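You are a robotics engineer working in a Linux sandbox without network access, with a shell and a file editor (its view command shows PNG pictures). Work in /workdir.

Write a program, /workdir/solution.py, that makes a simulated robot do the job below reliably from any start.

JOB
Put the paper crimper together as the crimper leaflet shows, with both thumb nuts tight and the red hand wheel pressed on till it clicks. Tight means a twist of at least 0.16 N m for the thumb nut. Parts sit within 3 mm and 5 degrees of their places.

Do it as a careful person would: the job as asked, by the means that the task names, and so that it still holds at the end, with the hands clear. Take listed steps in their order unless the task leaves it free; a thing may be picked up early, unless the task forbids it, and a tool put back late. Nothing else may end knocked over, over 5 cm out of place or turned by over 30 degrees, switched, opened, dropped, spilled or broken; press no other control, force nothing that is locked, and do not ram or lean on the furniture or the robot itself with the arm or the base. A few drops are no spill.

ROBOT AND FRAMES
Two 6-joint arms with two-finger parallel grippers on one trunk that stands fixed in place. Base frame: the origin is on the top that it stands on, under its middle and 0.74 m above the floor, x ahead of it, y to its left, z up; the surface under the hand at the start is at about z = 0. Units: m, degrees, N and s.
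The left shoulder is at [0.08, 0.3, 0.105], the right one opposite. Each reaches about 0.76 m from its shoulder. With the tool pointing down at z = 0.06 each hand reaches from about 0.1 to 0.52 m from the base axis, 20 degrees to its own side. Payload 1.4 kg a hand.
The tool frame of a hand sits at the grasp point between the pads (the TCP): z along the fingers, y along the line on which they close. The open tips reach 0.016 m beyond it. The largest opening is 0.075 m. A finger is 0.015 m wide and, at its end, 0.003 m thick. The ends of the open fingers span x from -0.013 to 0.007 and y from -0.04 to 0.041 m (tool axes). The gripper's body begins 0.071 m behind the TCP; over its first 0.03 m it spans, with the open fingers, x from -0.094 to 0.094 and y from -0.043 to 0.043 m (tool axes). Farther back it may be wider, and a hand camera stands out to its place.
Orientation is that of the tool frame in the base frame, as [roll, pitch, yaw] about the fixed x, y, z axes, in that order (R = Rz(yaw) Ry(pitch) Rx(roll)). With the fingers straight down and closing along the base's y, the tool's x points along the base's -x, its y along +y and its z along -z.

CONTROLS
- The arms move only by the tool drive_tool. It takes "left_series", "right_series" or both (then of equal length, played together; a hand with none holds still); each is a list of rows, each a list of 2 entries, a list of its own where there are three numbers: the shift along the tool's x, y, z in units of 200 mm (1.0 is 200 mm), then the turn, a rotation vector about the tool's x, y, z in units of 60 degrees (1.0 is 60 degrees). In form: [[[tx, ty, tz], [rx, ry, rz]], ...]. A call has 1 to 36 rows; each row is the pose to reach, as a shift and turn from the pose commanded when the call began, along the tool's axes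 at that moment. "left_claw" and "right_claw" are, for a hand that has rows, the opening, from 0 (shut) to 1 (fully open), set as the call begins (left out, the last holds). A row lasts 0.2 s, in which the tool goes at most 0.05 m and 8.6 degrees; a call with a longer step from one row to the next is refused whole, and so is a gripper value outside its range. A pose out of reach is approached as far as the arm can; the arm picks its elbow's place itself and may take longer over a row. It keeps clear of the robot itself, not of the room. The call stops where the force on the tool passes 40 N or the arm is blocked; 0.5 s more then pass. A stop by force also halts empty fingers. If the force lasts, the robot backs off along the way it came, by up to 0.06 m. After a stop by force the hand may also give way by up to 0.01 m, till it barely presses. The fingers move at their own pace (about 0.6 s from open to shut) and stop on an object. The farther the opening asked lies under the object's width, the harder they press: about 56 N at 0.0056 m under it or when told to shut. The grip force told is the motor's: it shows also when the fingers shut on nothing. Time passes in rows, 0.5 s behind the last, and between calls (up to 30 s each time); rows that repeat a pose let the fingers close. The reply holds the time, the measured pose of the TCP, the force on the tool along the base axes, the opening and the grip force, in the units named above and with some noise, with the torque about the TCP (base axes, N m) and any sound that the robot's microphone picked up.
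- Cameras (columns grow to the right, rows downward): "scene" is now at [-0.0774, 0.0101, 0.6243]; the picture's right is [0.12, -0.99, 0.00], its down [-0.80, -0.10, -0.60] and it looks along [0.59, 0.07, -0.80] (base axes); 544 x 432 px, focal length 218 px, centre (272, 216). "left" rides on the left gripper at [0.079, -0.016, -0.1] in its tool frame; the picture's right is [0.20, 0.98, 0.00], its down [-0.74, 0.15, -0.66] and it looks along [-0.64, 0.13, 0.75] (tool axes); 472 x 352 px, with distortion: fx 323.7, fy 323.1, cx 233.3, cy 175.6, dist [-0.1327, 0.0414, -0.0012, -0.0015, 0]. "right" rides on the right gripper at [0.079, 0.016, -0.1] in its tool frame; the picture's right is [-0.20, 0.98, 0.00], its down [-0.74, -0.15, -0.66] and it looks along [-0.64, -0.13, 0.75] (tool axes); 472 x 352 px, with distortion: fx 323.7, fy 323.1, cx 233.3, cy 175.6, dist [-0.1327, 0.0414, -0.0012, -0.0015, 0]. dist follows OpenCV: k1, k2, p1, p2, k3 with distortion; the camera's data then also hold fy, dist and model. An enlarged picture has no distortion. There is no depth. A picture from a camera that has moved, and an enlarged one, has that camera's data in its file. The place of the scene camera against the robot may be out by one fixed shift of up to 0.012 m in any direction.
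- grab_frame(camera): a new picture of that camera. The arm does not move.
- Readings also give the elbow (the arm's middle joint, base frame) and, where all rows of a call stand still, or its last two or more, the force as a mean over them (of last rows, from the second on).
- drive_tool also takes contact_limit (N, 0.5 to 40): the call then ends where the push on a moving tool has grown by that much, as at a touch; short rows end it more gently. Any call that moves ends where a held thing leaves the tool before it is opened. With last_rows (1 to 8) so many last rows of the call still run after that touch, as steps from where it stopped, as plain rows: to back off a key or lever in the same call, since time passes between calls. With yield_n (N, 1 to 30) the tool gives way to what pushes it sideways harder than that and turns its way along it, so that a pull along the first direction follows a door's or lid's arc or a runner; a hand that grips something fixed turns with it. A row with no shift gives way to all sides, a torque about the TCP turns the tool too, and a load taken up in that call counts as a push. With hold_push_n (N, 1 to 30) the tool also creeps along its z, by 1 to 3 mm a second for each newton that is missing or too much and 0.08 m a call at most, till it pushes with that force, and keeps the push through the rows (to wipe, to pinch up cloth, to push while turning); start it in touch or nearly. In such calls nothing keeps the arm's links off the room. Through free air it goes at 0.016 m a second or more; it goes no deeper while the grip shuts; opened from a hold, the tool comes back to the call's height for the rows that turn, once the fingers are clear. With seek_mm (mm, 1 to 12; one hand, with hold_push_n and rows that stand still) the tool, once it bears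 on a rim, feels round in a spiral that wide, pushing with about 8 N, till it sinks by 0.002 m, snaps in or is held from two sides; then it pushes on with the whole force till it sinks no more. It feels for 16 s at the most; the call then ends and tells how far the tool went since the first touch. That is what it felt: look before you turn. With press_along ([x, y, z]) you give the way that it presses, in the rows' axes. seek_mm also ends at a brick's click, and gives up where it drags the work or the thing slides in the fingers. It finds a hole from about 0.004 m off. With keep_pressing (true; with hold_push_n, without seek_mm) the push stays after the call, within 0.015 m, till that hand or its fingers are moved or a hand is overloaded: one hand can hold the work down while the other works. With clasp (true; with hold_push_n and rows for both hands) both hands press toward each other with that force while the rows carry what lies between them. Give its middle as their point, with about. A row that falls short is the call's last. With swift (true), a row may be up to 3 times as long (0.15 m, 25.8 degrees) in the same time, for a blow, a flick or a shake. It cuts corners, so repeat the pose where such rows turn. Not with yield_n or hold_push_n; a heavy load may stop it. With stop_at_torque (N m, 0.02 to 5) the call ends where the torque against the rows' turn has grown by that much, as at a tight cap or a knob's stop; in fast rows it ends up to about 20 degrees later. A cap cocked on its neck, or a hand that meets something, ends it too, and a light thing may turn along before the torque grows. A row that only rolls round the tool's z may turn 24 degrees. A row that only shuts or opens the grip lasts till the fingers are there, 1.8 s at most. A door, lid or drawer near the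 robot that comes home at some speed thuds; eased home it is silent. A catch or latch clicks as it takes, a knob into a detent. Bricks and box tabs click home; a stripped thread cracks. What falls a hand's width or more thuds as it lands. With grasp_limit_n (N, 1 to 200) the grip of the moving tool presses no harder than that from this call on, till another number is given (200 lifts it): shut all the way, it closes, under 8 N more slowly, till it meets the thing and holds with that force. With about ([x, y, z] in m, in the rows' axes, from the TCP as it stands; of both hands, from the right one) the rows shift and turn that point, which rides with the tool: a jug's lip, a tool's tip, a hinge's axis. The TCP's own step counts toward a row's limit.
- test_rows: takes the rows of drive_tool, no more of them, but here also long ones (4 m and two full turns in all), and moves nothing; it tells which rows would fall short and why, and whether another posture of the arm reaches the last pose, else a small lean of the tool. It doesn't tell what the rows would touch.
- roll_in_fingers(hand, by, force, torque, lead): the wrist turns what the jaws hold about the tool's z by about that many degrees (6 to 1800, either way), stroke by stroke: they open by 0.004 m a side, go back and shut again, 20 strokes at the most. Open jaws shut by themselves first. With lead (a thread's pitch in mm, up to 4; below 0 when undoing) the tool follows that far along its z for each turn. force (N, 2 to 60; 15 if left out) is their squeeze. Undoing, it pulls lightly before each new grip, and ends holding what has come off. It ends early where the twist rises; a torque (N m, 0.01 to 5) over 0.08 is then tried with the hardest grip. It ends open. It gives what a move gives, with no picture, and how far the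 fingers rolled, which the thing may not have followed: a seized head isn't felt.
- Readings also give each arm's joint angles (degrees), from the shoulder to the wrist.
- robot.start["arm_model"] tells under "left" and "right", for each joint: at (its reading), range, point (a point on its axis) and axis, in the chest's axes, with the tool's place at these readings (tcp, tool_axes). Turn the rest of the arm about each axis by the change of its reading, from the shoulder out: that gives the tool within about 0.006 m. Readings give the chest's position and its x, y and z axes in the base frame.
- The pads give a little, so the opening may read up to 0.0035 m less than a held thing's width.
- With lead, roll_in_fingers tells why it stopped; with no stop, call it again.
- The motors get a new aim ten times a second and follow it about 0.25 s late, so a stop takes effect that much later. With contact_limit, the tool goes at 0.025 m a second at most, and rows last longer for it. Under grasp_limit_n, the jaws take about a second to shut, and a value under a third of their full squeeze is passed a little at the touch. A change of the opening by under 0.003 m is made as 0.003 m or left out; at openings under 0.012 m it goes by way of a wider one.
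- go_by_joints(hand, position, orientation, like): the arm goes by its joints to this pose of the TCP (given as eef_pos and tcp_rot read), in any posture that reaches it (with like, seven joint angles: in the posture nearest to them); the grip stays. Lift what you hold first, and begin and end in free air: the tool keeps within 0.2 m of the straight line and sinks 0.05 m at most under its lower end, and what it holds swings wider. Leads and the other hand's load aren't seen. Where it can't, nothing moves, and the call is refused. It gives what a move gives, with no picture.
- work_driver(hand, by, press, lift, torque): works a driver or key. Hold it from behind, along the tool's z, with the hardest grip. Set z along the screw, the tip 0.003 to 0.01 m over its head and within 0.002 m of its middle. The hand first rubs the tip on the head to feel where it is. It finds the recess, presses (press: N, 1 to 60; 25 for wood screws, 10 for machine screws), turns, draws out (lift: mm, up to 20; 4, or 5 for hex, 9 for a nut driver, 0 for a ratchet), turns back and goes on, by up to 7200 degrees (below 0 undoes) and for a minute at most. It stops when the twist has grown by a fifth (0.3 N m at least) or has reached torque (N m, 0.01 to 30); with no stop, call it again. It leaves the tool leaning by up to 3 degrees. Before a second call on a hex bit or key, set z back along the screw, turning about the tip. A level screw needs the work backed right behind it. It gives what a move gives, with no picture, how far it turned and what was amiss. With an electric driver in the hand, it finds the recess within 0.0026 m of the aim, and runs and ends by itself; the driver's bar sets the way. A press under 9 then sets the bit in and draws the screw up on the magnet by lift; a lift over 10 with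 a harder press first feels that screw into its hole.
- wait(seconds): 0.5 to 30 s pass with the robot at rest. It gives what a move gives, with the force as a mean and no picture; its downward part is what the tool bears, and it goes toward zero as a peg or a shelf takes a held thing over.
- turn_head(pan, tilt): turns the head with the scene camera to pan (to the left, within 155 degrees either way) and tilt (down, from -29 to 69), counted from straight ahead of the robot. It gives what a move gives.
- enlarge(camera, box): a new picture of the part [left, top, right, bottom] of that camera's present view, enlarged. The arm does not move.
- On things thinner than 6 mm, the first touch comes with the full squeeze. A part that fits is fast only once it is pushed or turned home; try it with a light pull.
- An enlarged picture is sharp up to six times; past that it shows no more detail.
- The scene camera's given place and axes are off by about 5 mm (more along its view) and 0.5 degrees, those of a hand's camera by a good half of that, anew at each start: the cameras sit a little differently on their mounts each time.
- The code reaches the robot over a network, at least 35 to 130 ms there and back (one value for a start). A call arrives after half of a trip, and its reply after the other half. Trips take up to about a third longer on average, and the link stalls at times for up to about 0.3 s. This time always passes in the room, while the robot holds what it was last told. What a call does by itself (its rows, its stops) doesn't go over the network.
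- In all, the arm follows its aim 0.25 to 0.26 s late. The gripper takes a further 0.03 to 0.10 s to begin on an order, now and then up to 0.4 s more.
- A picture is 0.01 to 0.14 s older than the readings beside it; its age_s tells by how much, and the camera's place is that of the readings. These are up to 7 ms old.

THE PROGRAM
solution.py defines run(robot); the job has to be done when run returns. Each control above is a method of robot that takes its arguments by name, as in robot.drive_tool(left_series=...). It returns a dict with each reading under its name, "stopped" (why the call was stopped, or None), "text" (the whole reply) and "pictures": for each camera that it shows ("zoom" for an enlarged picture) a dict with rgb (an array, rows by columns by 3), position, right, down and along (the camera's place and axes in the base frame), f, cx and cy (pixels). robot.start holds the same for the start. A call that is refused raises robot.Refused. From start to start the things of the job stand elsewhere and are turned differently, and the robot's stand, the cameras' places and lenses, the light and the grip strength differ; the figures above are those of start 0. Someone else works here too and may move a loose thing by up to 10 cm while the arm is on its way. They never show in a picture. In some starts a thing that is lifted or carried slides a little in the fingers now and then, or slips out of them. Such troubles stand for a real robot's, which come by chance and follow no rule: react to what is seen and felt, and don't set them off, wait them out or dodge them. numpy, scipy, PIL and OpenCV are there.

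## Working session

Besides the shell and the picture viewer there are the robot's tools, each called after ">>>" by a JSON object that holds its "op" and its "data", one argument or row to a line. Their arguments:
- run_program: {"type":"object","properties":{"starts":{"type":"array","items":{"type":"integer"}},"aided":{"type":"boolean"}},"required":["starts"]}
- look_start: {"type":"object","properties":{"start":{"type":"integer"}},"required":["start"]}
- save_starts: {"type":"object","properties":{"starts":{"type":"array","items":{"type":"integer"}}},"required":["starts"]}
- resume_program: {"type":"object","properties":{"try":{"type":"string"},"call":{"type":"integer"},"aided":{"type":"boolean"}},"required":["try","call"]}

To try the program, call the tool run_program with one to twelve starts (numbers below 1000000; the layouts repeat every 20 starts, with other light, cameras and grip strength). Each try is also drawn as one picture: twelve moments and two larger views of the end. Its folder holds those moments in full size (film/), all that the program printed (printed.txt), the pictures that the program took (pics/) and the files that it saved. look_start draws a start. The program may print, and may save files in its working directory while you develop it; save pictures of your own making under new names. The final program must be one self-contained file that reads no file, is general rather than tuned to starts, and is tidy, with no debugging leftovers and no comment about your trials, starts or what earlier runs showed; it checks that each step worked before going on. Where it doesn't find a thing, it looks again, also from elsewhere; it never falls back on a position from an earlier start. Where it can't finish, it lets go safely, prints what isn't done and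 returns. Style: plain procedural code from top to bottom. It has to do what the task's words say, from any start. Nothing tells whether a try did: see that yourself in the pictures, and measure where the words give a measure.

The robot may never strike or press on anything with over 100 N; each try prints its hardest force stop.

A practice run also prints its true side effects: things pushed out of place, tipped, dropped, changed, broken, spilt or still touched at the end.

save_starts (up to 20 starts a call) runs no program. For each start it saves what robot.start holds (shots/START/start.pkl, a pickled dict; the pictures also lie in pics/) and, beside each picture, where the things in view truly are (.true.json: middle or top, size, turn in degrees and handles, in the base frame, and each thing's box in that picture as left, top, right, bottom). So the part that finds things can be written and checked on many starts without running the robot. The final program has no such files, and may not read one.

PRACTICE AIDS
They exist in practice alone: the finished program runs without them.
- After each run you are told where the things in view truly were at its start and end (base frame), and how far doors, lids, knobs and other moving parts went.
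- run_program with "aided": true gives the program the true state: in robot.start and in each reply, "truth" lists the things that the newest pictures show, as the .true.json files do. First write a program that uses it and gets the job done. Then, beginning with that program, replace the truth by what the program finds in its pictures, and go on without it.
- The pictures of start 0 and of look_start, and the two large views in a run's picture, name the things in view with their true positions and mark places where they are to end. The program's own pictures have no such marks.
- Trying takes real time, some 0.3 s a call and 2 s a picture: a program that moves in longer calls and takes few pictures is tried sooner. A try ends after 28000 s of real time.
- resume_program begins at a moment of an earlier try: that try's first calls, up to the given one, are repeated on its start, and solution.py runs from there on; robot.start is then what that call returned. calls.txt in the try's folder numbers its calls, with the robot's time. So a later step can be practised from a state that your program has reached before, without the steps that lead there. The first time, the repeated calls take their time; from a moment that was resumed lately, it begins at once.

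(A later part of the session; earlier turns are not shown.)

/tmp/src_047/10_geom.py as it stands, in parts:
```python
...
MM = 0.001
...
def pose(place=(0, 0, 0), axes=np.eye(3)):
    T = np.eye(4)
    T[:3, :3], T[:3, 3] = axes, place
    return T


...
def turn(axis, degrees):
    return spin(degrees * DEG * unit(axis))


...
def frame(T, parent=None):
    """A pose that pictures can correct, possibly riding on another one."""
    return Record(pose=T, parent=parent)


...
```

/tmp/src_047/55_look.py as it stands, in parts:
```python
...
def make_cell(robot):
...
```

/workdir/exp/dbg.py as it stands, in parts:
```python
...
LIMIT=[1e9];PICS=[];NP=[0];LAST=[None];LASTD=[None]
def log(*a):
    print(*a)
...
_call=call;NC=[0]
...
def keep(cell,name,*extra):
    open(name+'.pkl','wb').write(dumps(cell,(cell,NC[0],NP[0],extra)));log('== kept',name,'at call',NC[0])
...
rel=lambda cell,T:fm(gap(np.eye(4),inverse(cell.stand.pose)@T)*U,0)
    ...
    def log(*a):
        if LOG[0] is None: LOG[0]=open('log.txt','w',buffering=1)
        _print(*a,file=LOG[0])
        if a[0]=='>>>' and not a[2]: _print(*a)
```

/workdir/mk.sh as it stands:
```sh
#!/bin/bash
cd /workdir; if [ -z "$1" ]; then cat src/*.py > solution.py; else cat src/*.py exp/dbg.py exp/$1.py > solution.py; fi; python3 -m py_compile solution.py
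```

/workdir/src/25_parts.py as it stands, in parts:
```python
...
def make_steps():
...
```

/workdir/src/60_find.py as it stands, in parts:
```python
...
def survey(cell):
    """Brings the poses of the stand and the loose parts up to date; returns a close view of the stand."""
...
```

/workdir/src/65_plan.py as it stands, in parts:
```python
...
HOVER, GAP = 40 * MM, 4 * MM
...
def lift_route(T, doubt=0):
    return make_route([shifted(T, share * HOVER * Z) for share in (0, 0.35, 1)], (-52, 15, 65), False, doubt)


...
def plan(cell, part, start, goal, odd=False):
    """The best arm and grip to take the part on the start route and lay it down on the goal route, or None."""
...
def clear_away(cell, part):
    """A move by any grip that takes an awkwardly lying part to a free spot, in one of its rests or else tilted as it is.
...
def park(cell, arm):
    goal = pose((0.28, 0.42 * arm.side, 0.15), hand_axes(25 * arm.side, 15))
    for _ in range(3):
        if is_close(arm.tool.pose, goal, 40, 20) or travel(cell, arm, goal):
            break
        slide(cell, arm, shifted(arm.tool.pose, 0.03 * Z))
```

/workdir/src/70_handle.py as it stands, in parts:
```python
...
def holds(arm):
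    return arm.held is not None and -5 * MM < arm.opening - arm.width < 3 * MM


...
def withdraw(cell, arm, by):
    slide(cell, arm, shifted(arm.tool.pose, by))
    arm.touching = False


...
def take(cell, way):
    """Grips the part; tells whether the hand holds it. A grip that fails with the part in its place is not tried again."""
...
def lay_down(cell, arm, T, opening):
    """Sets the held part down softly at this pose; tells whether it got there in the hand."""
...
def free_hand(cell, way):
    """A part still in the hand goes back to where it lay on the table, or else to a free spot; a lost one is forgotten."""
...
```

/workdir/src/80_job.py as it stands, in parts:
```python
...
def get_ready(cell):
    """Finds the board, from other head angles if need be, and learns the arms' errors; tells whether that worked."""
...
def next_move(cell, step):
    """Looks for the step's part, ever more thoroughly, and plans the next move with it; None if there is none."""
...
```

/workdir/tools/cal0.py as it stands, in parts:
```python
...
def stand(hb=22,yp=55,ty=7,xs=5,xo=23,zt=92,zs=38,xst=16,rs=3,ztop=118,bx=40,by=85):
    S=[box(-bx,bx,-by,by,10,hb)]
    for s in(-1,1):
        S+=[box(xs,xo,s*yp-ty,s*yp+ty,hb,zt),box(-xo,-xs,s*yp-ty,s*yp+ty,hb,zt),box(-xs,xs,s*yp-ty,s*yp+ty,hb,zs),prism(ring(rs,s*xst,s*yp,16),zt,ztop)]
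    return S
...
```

>>> {"op": "resume_program", "data": {
  "try": "049_start0",
  "call": 723
}}

```text
start 0: the program ran to its end; ended at 1096 s after 218 calls; force stops 0; side effects: pc idler was dropped, not set down; pc block1 was dropped, not set down; picture: runs/051_start0/film.png
truly, at the start (base frame, m): driving roller middle [0.265, 0.14, 0.024], turned 10.0 degrees; idler roller middle [0.327, 0.146, 0.024], turned -5.0 degrees; pressure block middle [0.225, -0.196, 0.023], turned -56.0 degrees; pressure block middle [0.231, -0.116, 0.023], turned 3.0 degrees; bridge plate middle [0.363, -0.236, 0.023], turned -90.0 degrees; thumb nut middle [0.446, -0.154, 0.017], turned -83.0 degrees; thumb nut middle [0.392, -0.035, 0.017], turned -144.0 degrees; hand wheel middle [0.404, 0.136, 0.03], turned -180.0 degrees; crimper project board middle [0.337, -0.05, 0.014], turned -90.0 degrees; crimper stand middle [0.305, -0.05, 0.064], turned -90.0 degrees; crimper leaflet middle [0.589, -0.053, 0.133], turned -87.0 degrees; purple scrapbook album middle [0.617, 0.525, 0.048], turned -95.0 degrees; grey scrapbook album middle [0.617, 0.525, 0.016], turned -87.0 degrees; red twine spool middle [0.677, -0.58, 0.04], turned 90.0 degrees; green twine spool middle [0.637, -0.66, 0.04], turned 90.0 degrees
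truly, at the end (base frame, m): driving roller middle [0.305, -0.061, 0.046], turned -180.0 degrees; idler roller middle [0.305, -0.051, 0.073], turned 0.0 degrees; pressure block middle [0.305, -0.106, 0.091], turned -90.0 degrees; pressure block middle [0.305, 0.006, 0.091], turned -90.0 degrees; bridge plate middle [0.363, -0.236, 0.023], turned -90.0 degrees; thumb nut middle [0.446, -0.154, 0.017], turned -83.0 degrees; thumb nut middle [0.392, -0.035, 0.017], turned -144.0 degrees; hand wheel middle [0.404, 0.136, 0.03], turned -180.0 degrees; purple scrapbook album middle [0.617, 0.525, 0.048], turned -95.0 degrees; grey scrapbook album middle [0.617, 0.525, 0.016], turned -87.0 degrees; crimper stand middle [0.305, -0.05, 0.064], turned -90.0 degrees; crimper project board middle [0.337, -0.05, 0.014], turned -90.0 degrees; red twine spool middle [0.677, -0.58, 0.04], turned 90.0 degrees; green twine spool middle [0.637, -0.66, 0.04], turned 90.0 degrees
['bridge plate', 'left thumb nut', 'right thumb nut', 'hand wheel']
```

```bash
cd /workdir && grep -E "^> (choose|clear_away|take|search|lay_down)|>>>" runs/051_start0/log.txt | cut -c1-150; cat > exp/e51.py <<'E'

def plant(cell,part,T):
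    for arm in cell.arms: park(cell,arm)
    way=plan(cell,part,lift_route(part.frame.pose),lift_route(T,-5),True)
    if not way: log('> no plant');return False
    arm=way.arm
    for _ in range(2):
        way=plan(cell,part,lift_route(part.frame.pose),lift_route(T,-5),True)
        if way and take(cell,way): break
    else: return False
    arm=way.arm;withdraw(cell,arm,HOVER*Z)
    lay_down(cell,arm,way.goal@way.put.twin,way.put.opening);free_hand(cell,way);part.known=False;log('> PLANTED',rel(cell,T));return True
def recover(cell,step,part):
    for k in range(7):
        for arm in cell.arms: park(cell,arm)
        survey(cell);LIMIT[0]=NC[0]+900
        if k==0:
            t=_call(cell,'grab_frame',camera='scene').get('truth');NC[0]+=1;t=t['things'] if isinstance(t,dict) and 'things' in t else t
            log('> TRUE',[(x['centre'],x['yaw'],x['tilt']) for x in (t if isinstance(t,list) else t['scene']) if x['name']==step.name])
        step.part=part
        way=next_move(cell,step)
        if way is None: log('>>>','STUCK '+step.label,False,'c%d'%NC[0],'real 0');keep(cell,'stuck%d'%NC[0],STEPS[0]);return False
        if way.direct and part.frame.pose[0,3]-cell.stand.pose[0,3]<.15: log('>>>','recovered',True,'c%d'%NC[0],'k %d'%k);return True
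        if way.direct: way=clear_away(cell,part)
        if take(cell,way):
            withdraw(cell,way.arm,HOVER*Z)
            if holds(way.arm): lay_down(cell,way.arm,way.goal@way.put.twin,way.put.opening)
        free_hand(cell,way)
def run(robot):
    cell,steps=make_cell(robot),make_steps();STEPS[0]=steps
    rng=np.random.default_rng(int(abs(robot.start['left_eef_pos'][0]*1e7+robot.start['right_eef_pos'][2]*1e5)))
    get_ready(cell)
    block,wheel=cell.parts[4],cell.parts[3]
    for R,p in ((turn(Z,rng.uniform(0,360))@turn(Y,90),(-150,0,23)),):
        if plant(cell,block,cell.stand.pose@pose(np.array(p)*MM,R)): recover(cell,steps[2],block)
    n=0
    for _ in range(8):
        T=cell.stand.pose@pose(np.array([166,rng.uniform(-110,200),38])*MM,turn(Z,rng.uniform(-50,50)))
        if n<3 and plant(cell,wheel,T):
            n+=1
            if not recover(cell,steps[7],wheel): break
E
./mk.sh e51
```

```text
> choose c725 left pressure block NONE cpu13
> choose c725 left pressure block NONE cpu10
> choose c725 left pressure block NONE cpu9
> choose c725 left pressure block NONE cpu11
> clear_away c725 pressure block stage[-51 120 30 -0 -0 -0] left c16.1 w46 -90/35>-90/35 op 11 16 from [1 70 41 0 38 -1] cpu9
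> take c741 False cpu4
> choose c746 left pressure block NONE cpu14
> choose c746 left pressure block NONE cpu15
> choose c746 left pressure block NONE cpu15
> choose c746 left pressure block NONE cpu15
> clear_away c746 pressure block stage[-51 120 30 -0 -0 -0] left c17.1 w46 -86/39>-90/40 op 7 16 from [-1 70 40 -0 39 3] cpu12
> take c769 True cpu4
> lay_down c795 True cpu5
> choose c800 left pressure block direct left c2.9 w14 -1/15>0/15 op 16 16 from [-51 119 29 -0 1 179] cpu1
> take c823 True cpu2
>>> left pressure block True c867 real 372
> choose c873 right pressure block direct right c4.1 w14 34/5>0/5 op 16 16 from [-80 -146 29 -0 -0 -146] cpu1
> take c890 True cpu3
>>> right pressure block True c936 real 87
```

>>> {"op": "run_program", "data": {
  "starts": [5,12],
  "aided": true
}}

```text
start 5: the program ran to its end; ended at 265 s after 179 calls; force stops 0; side effects: none; picture: runs/052_start5/film.png
truly, at the start (base frame, m): driving roller middle [0.265, 0.09, 0.024], turned 9.0 degrees; idler roller middle [0.327, 0.096, 0.024], turned -6.0 degrees; pressure block middle [0.228, -0.243, 0.023], turned -66.0 degrees; pressure block middle [0.223, -0.054, 0.023], turned 135.0 degrees; bridge plate middle [0.363, -0.286, 0.023], turned -90.0 degrees; thumb nut middle [0.453, -0.115, 0.017], turned -97.0 degrees; thumb nut middle [0.421, -0.32, 0.017], turned 134.0 degrees; hand wheel middle [0.404, 0.086, 0.03], turned -180.0 degrees; crimper leaflet middle [0.588, -0.18, 0.133], turned -88.0 degrees; crimper project board middle [0.337, -0.1, 0.014], turned -90.0 degrees; crimper stand middle [0.305, -0.1, 0.064], turned -90.0 degrees; purple scrapbook album middle [0.617, 0.475, 0.048], turned -95.0 degrees; grey scrapbook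 album middle [0.617, 0.475, 0.016], turned -87.0 degrees; red twine spool middle [0.677, -0.63, 0.04], turned 90.0 degrees
truly, at the end (base frame, m): driving roller middle [0.265, 0.09, 0.024], turned 10.0 degrees; idler roller middle [0.327, 0.096, 0.024], turned -5.0 degrees; pressure block middle [0.228, -0.243, 0.023], turned -66.0 degrees; pressure block middle [0.223, -0.054, 0.023], turned 135.0 degrees; bridge plate middle [0.363, -0.286, 0.023], turned -90.0 degrees; thumb nut middle [0.453, -0.115, 0.017], turned -97.0 degrees; thumb nut middle [0.421, -0.32, 0.017], turned 134.0 degrees; hand wheel middle [0.476, -0.144, 0.023], turned -144.0 degrees; crimper stand middle [0.305, -0.1, 0.064], turned -90.0 degrees; crimper project board middle [0.337, -0.1, 0.014], turned -90.0 degrees; purple scrapbook album middle [0.617, 0.475, 0.048], turned -95.0 degrees; grey scrapbook album middle [0.617, 0.475, 0.016], turned -87.0 degrees; crimper leaflet middle [0.589, -0.18, 0.133], turned -88.0 degrees
>>> STUCK hand wheel False c179 real 0

start 12: the program ran to its end; ended at 1113 s after 835 calls; force stops 0; side effects: none; picture: runs/052_start12/film.png
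truly, at the start (base frame, m): driving roller middle [0.265, 0.19, 0.024], turned 10.0 degrees; idler roller middle [0.327, 0.196, 0.024], turned -8.0 degrees; pressure block middle [0.192, -0.113, 0.007], turned -172.0 degrees; pressure block middle [0.18, 0.037, 0.007], turned -176.0 degrees; bridge plate middle [0.363, -0.186, 0.023], turned -90.0 degrees; thumb nut middle [0.445, -0.035, 0.017], turned -111.0 degrees; hand wheel middle [0.404, 0.186, 0.03], turned -180.0 degrees; crimper stand middle [0.305, 0.0, 0.064], turned -90.0 degrees; crimper project board middle [0.337, 0.0, 0.014], turned -90.0 degrees; crimper leaflet middle [0.58, 0.012, 0.133], turned -90.0 degrees; purple scrapbook album middle [0.617, 0.575, 0.048], turned -95.0 degrees; grey scrapbook album middle [0.617, 0.575, 0.016], turned -87.0 degrees; red twine spool middle [0.677, -0.53, 0.04], turned 90.0 degrees; green twine spool middle [0.637, -0.61, 0.04], turned 90.0 degrees
truly, at the end (base frame, m): driving roller middle [0.265, 0.19, 0.024], turned 10.0 degrees; idler roller middle [0.327, 0.196, 0.024], turned -7.0 degrees; pressure block middle [0.192, -0.113, 0.007], turned -172.0 degrees; pressure block middle [0.18, 0.037, 0.007], turned -176.0 degrees; bridge plate middle [0.363, -0.186, 0.023], turned -90.0 degrees; thumb nut middle [0.381, -0.059, 0.017], turned 176.0 degrees; thumb nut middle [0.445, -0.035, 0.017], turned -111.0 degrees; hand wheel middle [0.395, 0.001, 0.03], turned -180.0 degrees; purple scrapbook album middle [0.617, 0.575, 0.048], turned -95.0 degrees; grey scrapbook album middle [0.617, 0.575, 0.016], turned -87.0 degrees; green twine spool middle [0.637, -0.61, 0.04], turned 90.0 degrees; red twine spool middle [0.677, -0.53, 0.04], turned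 90.0 degrees; crimper stand middle [0.305, 0.0, 0.064], turned -90.0 degrees; crimper project board middle [0.337, 0.0, 0.014], turned -90.0 degrees
```

```bash
cd /workdir; for d in runs/052*; do echo "## $d"; grep -E "^> (choose|clear_away|take|search|lay_down|TRUE|PLANTED|no plant|travel)|>>>|   !" $d/log.txt | sed -n '9,$p' | cut -c1-140; done
```

```text
## runs/052_start12
> search c61 thumb nut True [76 -57 17 0 0 0] cpu1
> no plant
> take c77 False cpu2
> take c101 True cpu2
> lay_down c128 True cpu2
> PLANTED [166 149 38 -0 0 16]
> TRUE [([0.471, 0.148, 0.027], 69.0, 97)]
> search c139 hand wheel True [169 149 24 6 -1 12] cpu1
> choose c139 hand wheel NONE cpu13
> choose c139 hand wheel NONE cpu16
> choose c139 hand wheel NONE cpu17
> choose c139 hand wheel NONE cpu13
> clear_away c139 hand wheel stage[89 -0 30 -0 0 0] left c6.4 w20 12/42>-0/18 op 16 16 from [169 149 24 6 -1 12] cpu9
> take c153 False cpu2
> choose c162 hand wheel NONE cpu19
> choose c162 hand wheel NONE cpu20
> choose c162 hand wheel NONE cpu17
> choose c162 hand wheel NONE cpu22
> clear_away c162 hand wheel stage[89 0 30 -0 0 0] left c6.0 w20 12/31>-0/15 op 16 16 from [167 148 26 6 7 12] cpu10
> take c184 True cpu3
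> lay_down c211 True cpu4
> choose c216 hand wheel direct right c4.5 w39 89/40>90/40 op 16 16 from [89 2 27 -0 -85 -0] cpu1
>>> recovered True c216 k 2
> take c235 False cpu3
> take c266 True cpu6
> lay_down c293 True cpu5
> PLANTED [166 58 38 -0 -0 -28]
> TRUE [([0.472, 0.06, 0.029], 95.0, 105)]
> search c305 hand wheel True [174 61 21 13 -6 -32] cpu1
> choose c305 hand wheel NONE cpu20
> choose c305 hand wheel NONE cpu15
> choose c305 hand wheel NONE cpu17
> choose c305 hand wheel NONE cpu19
> clear_away c305 hand wheel stage[89 -0 30 -0 0 0] left c8.3 w20 -32/42>-0/18 op 16 16 from [174 61 21 13 -6 -32] cpu34
> search c323 hand wheel False [166 62 17 -1 -3 75] cpu2
> take c323 False cpu4
> search c336 hand wheel False [165 61 9 -90 -0 0] cpu2
> choose c336 hand wheel NONE cpu0
> search c344 hand wheel False [163 61 15 -0 0 -129] cpu2
> search c355 hand wheel False [165 62 18 -14 4 146] cpu3
> search c366 hand wheel False [147 72 18 -92 -7 3] cpu2
> search c377 hand wheel False [170 65 18 -12 6 123] cpu2
> search c388 hand wheel False [161 75 29 0 0 156] cpu2
> search c399 hand wheel False [167 65 19 -13 -5 146] cpu3
> search c410 hand wheel False [166 61 19 0 0 68] cpu2
> search c418 hand wheel False [166 61 19 0 0 68] cpu0
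> choose c421 hand wheel NONE cpu0
> search c425 hand wheel True [166 61 19 0 0 -85] cpu2
> choose c425 hand wheel NONE cpu14
> choose c425 hand wheel NONE cpu14
> clear_away c425 hand wheel stage[89 0 30 0 0 150] left c4.6 w39 5/30>-120/30 op 16 16 from [166 61 19 0 0 -85] cpu19
> take c446 True cpu3
> search c477 hand wheel True [95 11 20 10 123 122] cpu1
> lay_down c481 True cpu10
> choose c486 hand wheel NONE cpu41
> choose c486 hand wheel NONE cpu43
> choose c486 hand wheel NONE cpu42
> choose c486 hand wheel NONE cpu53
> clear_away c486 hand wheel stage[89 -0 20 90 0 0] left c4.6 w39 -55/15>-23/15 op 16 16 from [95 9 18 10 122 122] cpu21
> take c506 True cpu3
> lay_down c533 True cpu4
> choose c538 hand wheel stage[110 240 32 14 0 0] left c18.7 w39 68/-20>-90/56 op 16 16 from [88 2 18 78 53 53] cpu59
> take c562 True cpu3
> lay_down c591 True cpu3
> search c597 hand wheel True [109 244 29 -0 0 1] cpu1
> choose c597 hand wheel direct right c8.4 w39 90/45>90/45 op 11 16 from [109 244 29 -0 0 1] cpu2
>>> recovered True c597 k 4
> take c619 True cpu2
> search c651 hand wheel True [173 2 21 -12 -2 -35] cpu1
> lay_down c655 True cpu5
> PLANTED [166 -2 38 -0 0 -37]
> TRUE [([0.472, 0.004, 0.027], 145.0, 73)]
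> search c667 hand wheel True [172 4 21 -18 1 -39] cpu1
> choose c667 hand wheel NONE cpu20
> choose c667 hand wheel NONE cpu18
> choose c667 hand wheel NONE cpu19
> choose c667 hand wheel NONE cpu17
> clear_away c667 hand wheel stage[89 -0 30 -0 0 0] left c11.0 w20 -40/46>-0/18 op 7 16 from [172 4 21 -18 1 -39] cpu35
> take c682 False cpu2
> choose c688 hand wheel NONE cpu33
> choose c688 hand wheel NONE cpu31
> choose c688 hand wheel NONE cpu33
> choose c688 hand wheel NONE cpu31
> clear_away c688 hand wheel stage[89 -0 20 -90 -0 0] right c10.8 w39 4/37>-68/-10 op 11 16 from [170 3 24 -36 13 -57] cpu36
> take c702 False cpu2
> search c711 hand wheel False [175 9 19 6 10 -57] cpu2
> choose c711 hand wheel NONE cpu22
> choose c711 hand wheel NONE cpu24
> choose c711 hand wheel NONE cpu22
> choose c711 hand wheel NONE cpu24
> clear_away c711 hand wheel stage[89 -0 30 -0 0 0] right c18.3 w39 32/28>90/45 op 7 11 from [176 12 23 -10 10 -70] cpu20
> take c725 False cpu2
> choose c731 hand wheel NONE cpu18
> choose c731 hand wheel NONE cpu18
> choose c731 hand wheel NONE cpu19
> choose c731 hand wheel NONE cpu22
> clear_away c731 hand wheel stage[89 -0 20 -90 -0 0] left c11.6 w39 27/48>68/-25 op 11 16 from [176 10 23 -17 4 -69] cpu23
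> take c746 False cpu2
> choose c756 hand wheel NONE cpu19
> choose c756 hand wheel NONE cpu19
> choose c756 hand wheel NONE cpu20
> choose c756 hand wheel NONE cpu18
> clear_away c756 hand wheel stage[89 -0 20 -90 -0 0] left c17.8 w39 31/49>68/-15 op 16 16 from [182 10 21 -15 17 -75] cpu28
> search c771 hand wheel True [167 -8 19 0 0 -93] cpu1
> take c775 False cpu4
> choose c781 hand wheel direct right c4.7 w39 -2/40>90/40 op 16 16 from [169 -6 19 1 1 -92] cpu1
> clear_away c781 hand wheel stage[89 -0 30 -0 0 0] right c4.3 w39 -2/30>90/30 op 16 16 from [169 -6 19 1 1 -92] cpu3
> take c802 True cpu3
> lay_down c830 True cpu4
> choose c835 hand wheel direct right c4.6 w39 90/41>90/40 op 16 16 from [91 1 27 0 6 0] cpu1
>>> recovered True c835 k 6
## runs/052_start5
> no plant
> take c60 False cpu1
> take c67 False cpu1
> take c94 True cpu4
> lay_down c121 True cpu3
> PLANTED [166 -47 38 0 0 -25]
> TRUE [([0.476, -0.145, 0.023], -174.0, 81)]
> search c132 hand wheel True [173 -46 22 -9 1 -12] cpu1
> choose c132 hand wheel NONE cpu21
> choose c132 hand wheel NONE cpu18
> choose c132 hand wheel NONE cpu16
> choose c132 hand wheel NONE cpu18
> clear_away c132 hand wheel stage[109 100 30 -0 -0 0] right c9.8 w20 -13/43>-0/20 op 7 16 from [173 -46 22 -9 1 -12] cpu19
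> take c146 False cpu2
> search c154 hand wheel False [174 -44 19 7 13 18] cpu2
> choose c154 hand wheel NONE cpu29
> choose c154 hand wheel NONE cpu31
> choose c154 hand wheel NONE cpu28
> choose c154 hand wheel NONE cpu30
> clear_away c154 hand wheel stage[109 100 30 -0 -0 0] right c10.6 w20 -8/37>-0/15 op 16 16 from [175 -46 22 -28 2 -8] cpu75
> search c166 hand wheel False [163 -38 20 -0 -0 6] cpu3
> take c166 False cpu5
> search c179 hand wheel True [173 -43 21 -23 12 -161] cpu3
> choose c179 hand wheel NONE cpu24
> choose c179 hand wheel NONE cpu21
> choose c179 hand wheel NONE cpu18
> choose c179 hand wheel NONE cpu17
> clear_away c179 hand wheel NONE cpu26
>>> STUCK hand wheel False c179 real 0
```

```bash
cd /workdir && sed -n '/no plant/,/take c94/p' runs/052_start5/log.txt | grep -v "^   n" | cut -c1-190; sed -n '/no plant/,/take c101/p' runs/052_start12/log.txt | grep -v "^   n" | cut -c1-190;  sed -n '/recovered True c216/,/take c266/p' runs/052_start12/log.txt | grep -v "^   n" | cut -c1-190
```

```text
> no plant
 L1 c59 hand  ok sup 0.71/166 0.66/166 0.79/72 0.94/313 dT [-0.1 -3.1 -0.5 -0.1 0.0 -0.1] dP [3.5 0.3 -4.3 7.9 5.9 2.9] at [99.2 185.6 29.0 7.9 5.9 3.0]
> take c60 False cpu1
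 L2 c66 hand  ok sup 0.99/161 0.99/164 0.96/57 0.92/336 dT [1.3 0.6 -0.4 -0.0 -0.0 0.3] dP [0.5 -0.0 -1.3 -7.8 6.8 -3.9] at [99.6 185.7 27.7 -0.3 12.7 -0.0]
> take c67 False cpu1
 L3 c78 hand  ok sup 0.94/97 1.00/97 0.96/90 0.93/67 dT [-1.6 -0.7 -0.7 -0.2 0.1 0.1] dP [1.2 0.3 0.6 0.3 0.7 -0.2] at [100.8 186.0 28.0 -0.0 13.4 -0.2]
   s [4.7 3.0 -17.7] short [2.5 -1.7 -4.3 -0.3 0.4 -0.3] F [-5 -7 -3]  w 36.0
 L4 c84 hand  ok sup 0.99/92 0.99/92 0.96/72 0.93/66 dT [0.2 -0.5 0.5 -0.0 0.1 -0.0] dP [-0.2 0.2 0.0 0.0 -1.2 0.3] at [100.6 186.2 28.1 0.0 12.2 -0.0]
   s [1.9 -1.1 -18.8] short [-1.1 -2.1 -3.3 -0.5 0.1 0.2] F [0 -0 0]  w 36.0
 L5 c90 hand  ok sup 0.98/73 1.00/86 0.98/55 0.94/58 dT [0.2 -0.6 0.4 -0.1 0.0 -0.0] dP [-0.4 -0.0 0.4 0.0 0.2 0.0] at [100.4 186.1 28.6 0.0 12.4 -0.0]
> take c94 True cpu4
> no plant
 L1 c70 hand  ok sup 0.99/98 1.00/98 0.99/87 0.91/71 dT [0.4 -1.6 0.2 -0.3 0.0 0.0] dP [1.3 0.5 -1.9 -0.2 6.5 -0.0] at [99.7 185.9 28.2 -0.2 6.5 -0.2]
   s [2.1 0.6 -26.9] short [1.5 0.5 0.8 -0.3 -0.1 0.2] F [-3 0 -1]  w 36.0
 L2 c76 hand  ok sup 0.99/94 1.00/94 0.99/73 0.89/62 dT [0.2 0.9 0.1 -0.2 -0.1 0.1] dP [-0.1 -0.0 0.1 0.2 3.1 0.4] at [99.6 185.9 28.3 0.1 9.5 0.2]
> take c77 False cpu2
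 L3 c83 hand  ok sup 0.99/96 0.99/96 0.97/82 0.89/68 dT [-0.0 0.1 0.1 -0.1 -0.0 0.1] dP [0.2 0.1 -0.2 -0.1 5.3 -0.3] at [99.7 186.1 28.1 -0.0 14.8 -0.1]
   s [0.6 -0.1 -26.8] short [0.6 -0.1 0.7 -0.1 -0.3 -0.2] F [-1 1 -1]  w 36.0
 L4 c89 hand  ok sup 0.99/96 1.00/96 0.98/73 0.90/64 dT [-0.0 -0.1 0.2 -0.0 -0.0 0.0] dP [0.1 0.2 -0.2 0.1 -2.8 0.2] at [99.9 186.2 27.9 0.1 12.0 0.1]
   s [0.1 0.1 -13.7] short [0.3 -2.4 2.5 -0.0 -0.7 -0.2] F [4 -1 -0]  w 36.0
 L5 c95 hand  ok sup 1.00/90 0.99/90 1.00/67 0.89/48 dT [-0.1 -0.9 -0.2 -0.0 0.0 -0.1] dP [-0.1 0.2 0.2 -0.2 -1.3 0.4] at [99.7 186.5 28.1 -0.1 10.7 0.5]
> take c101 True cpu2
>>> recovered True c216 k 2
 L19 c222 hand  ok sup 0.93/98 1.00/98 1.00/58 0.98/87 dT [0.1 0.2 -0.4 0.1 -0.1 -0.0] dP [0.1 -0.1 0.2 0.0 3.2 0.1] at [88.7 1.7 27.4 -0.5 -81.9 -0.0]
   s [-1.3 -2.2 -23.9] short [2.5 1.0 2.1 -0.3 -0.0 0.4] F [-4 4 -2]  w 36.4
 L20 c228 hand  ok sup 0.96/94 0.99/94 0.98/58 1.00/121 dT [1.6 1.5 -0.4 0.1 -0.1 0.2] dP [0.3 0.0 0.3 0.2 -4.2 -0.3] at [88.4 1.7 27.8 -0.1 -86.1 -0.2]
   s [-0.1 -0.5 -11.4] short [0.3 -0.7 2.0 0.0 -0.6 -0.2] F [0 -1 -1]  w 36.4
 L21 c234 hand  ok sup 0.94/90 0.88/90 0.95/55 1.00/117 dT [-0.8 -1.3 -0.3 0.0 -0.1 -0.2] dP [-0.0 0.2 -0.5 0.1 -5.5 0.3] at [89.0 1.9 27.7 -0.2 -91.5 0.2]
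> take c235 False cpu3
 L22 c246 hand  ok sup 0.96/157 0.99/161 0.96/62 0.86/311 dT [1.2 -0.4 -0.7 0.2 -0.1 -0.1] dP [-0.5 -0.1 0.6 -0.1 -0.3 0.7] at [88.3 1.7 27.2 -0.9 -91.8 0.6]
   s [1.5 0.9 -25.0] short [-0.7 -0.2 0.8 -0.3 -0.0 0.2] F [2 -2 0]  w 55.4
 L23 c252 hand  ok sup 0.92/154 0.96/155 0.75/17 0.85/225 dT [0.2 -0.7 -0.2 0.0 -0.0 -0.1] dP [0.1 0.1 0.0 -0.3 0.2 -0.1] at [88.3 1.7 27.3 -1.0 -91.6 0.2]
   s [-0.9 0.5 -12.9] short [-0.3 0.0 -2.7 0.0 -0.0 0.0] F [2 -2 2]  w 55.4
 L24 c258 hand  ok sup 0.93/150 0.97/152 0.00/0 0.85/194 dT [0.1 -0.4 0.2 -0.0 -0.0 0.0] dP [-0.0 -0.3 -0.1 0.0 0.0 -0.0] at [88.4 1.4 27.3 -1.0 -91.5 0.2]
> take c266 True cpu6
```

```bash
cd /workdir && rm -rf /tmp/src_052 && cp -r src /tmp/src_052 && ./mk.sh e0
```

```text
(no output)
```

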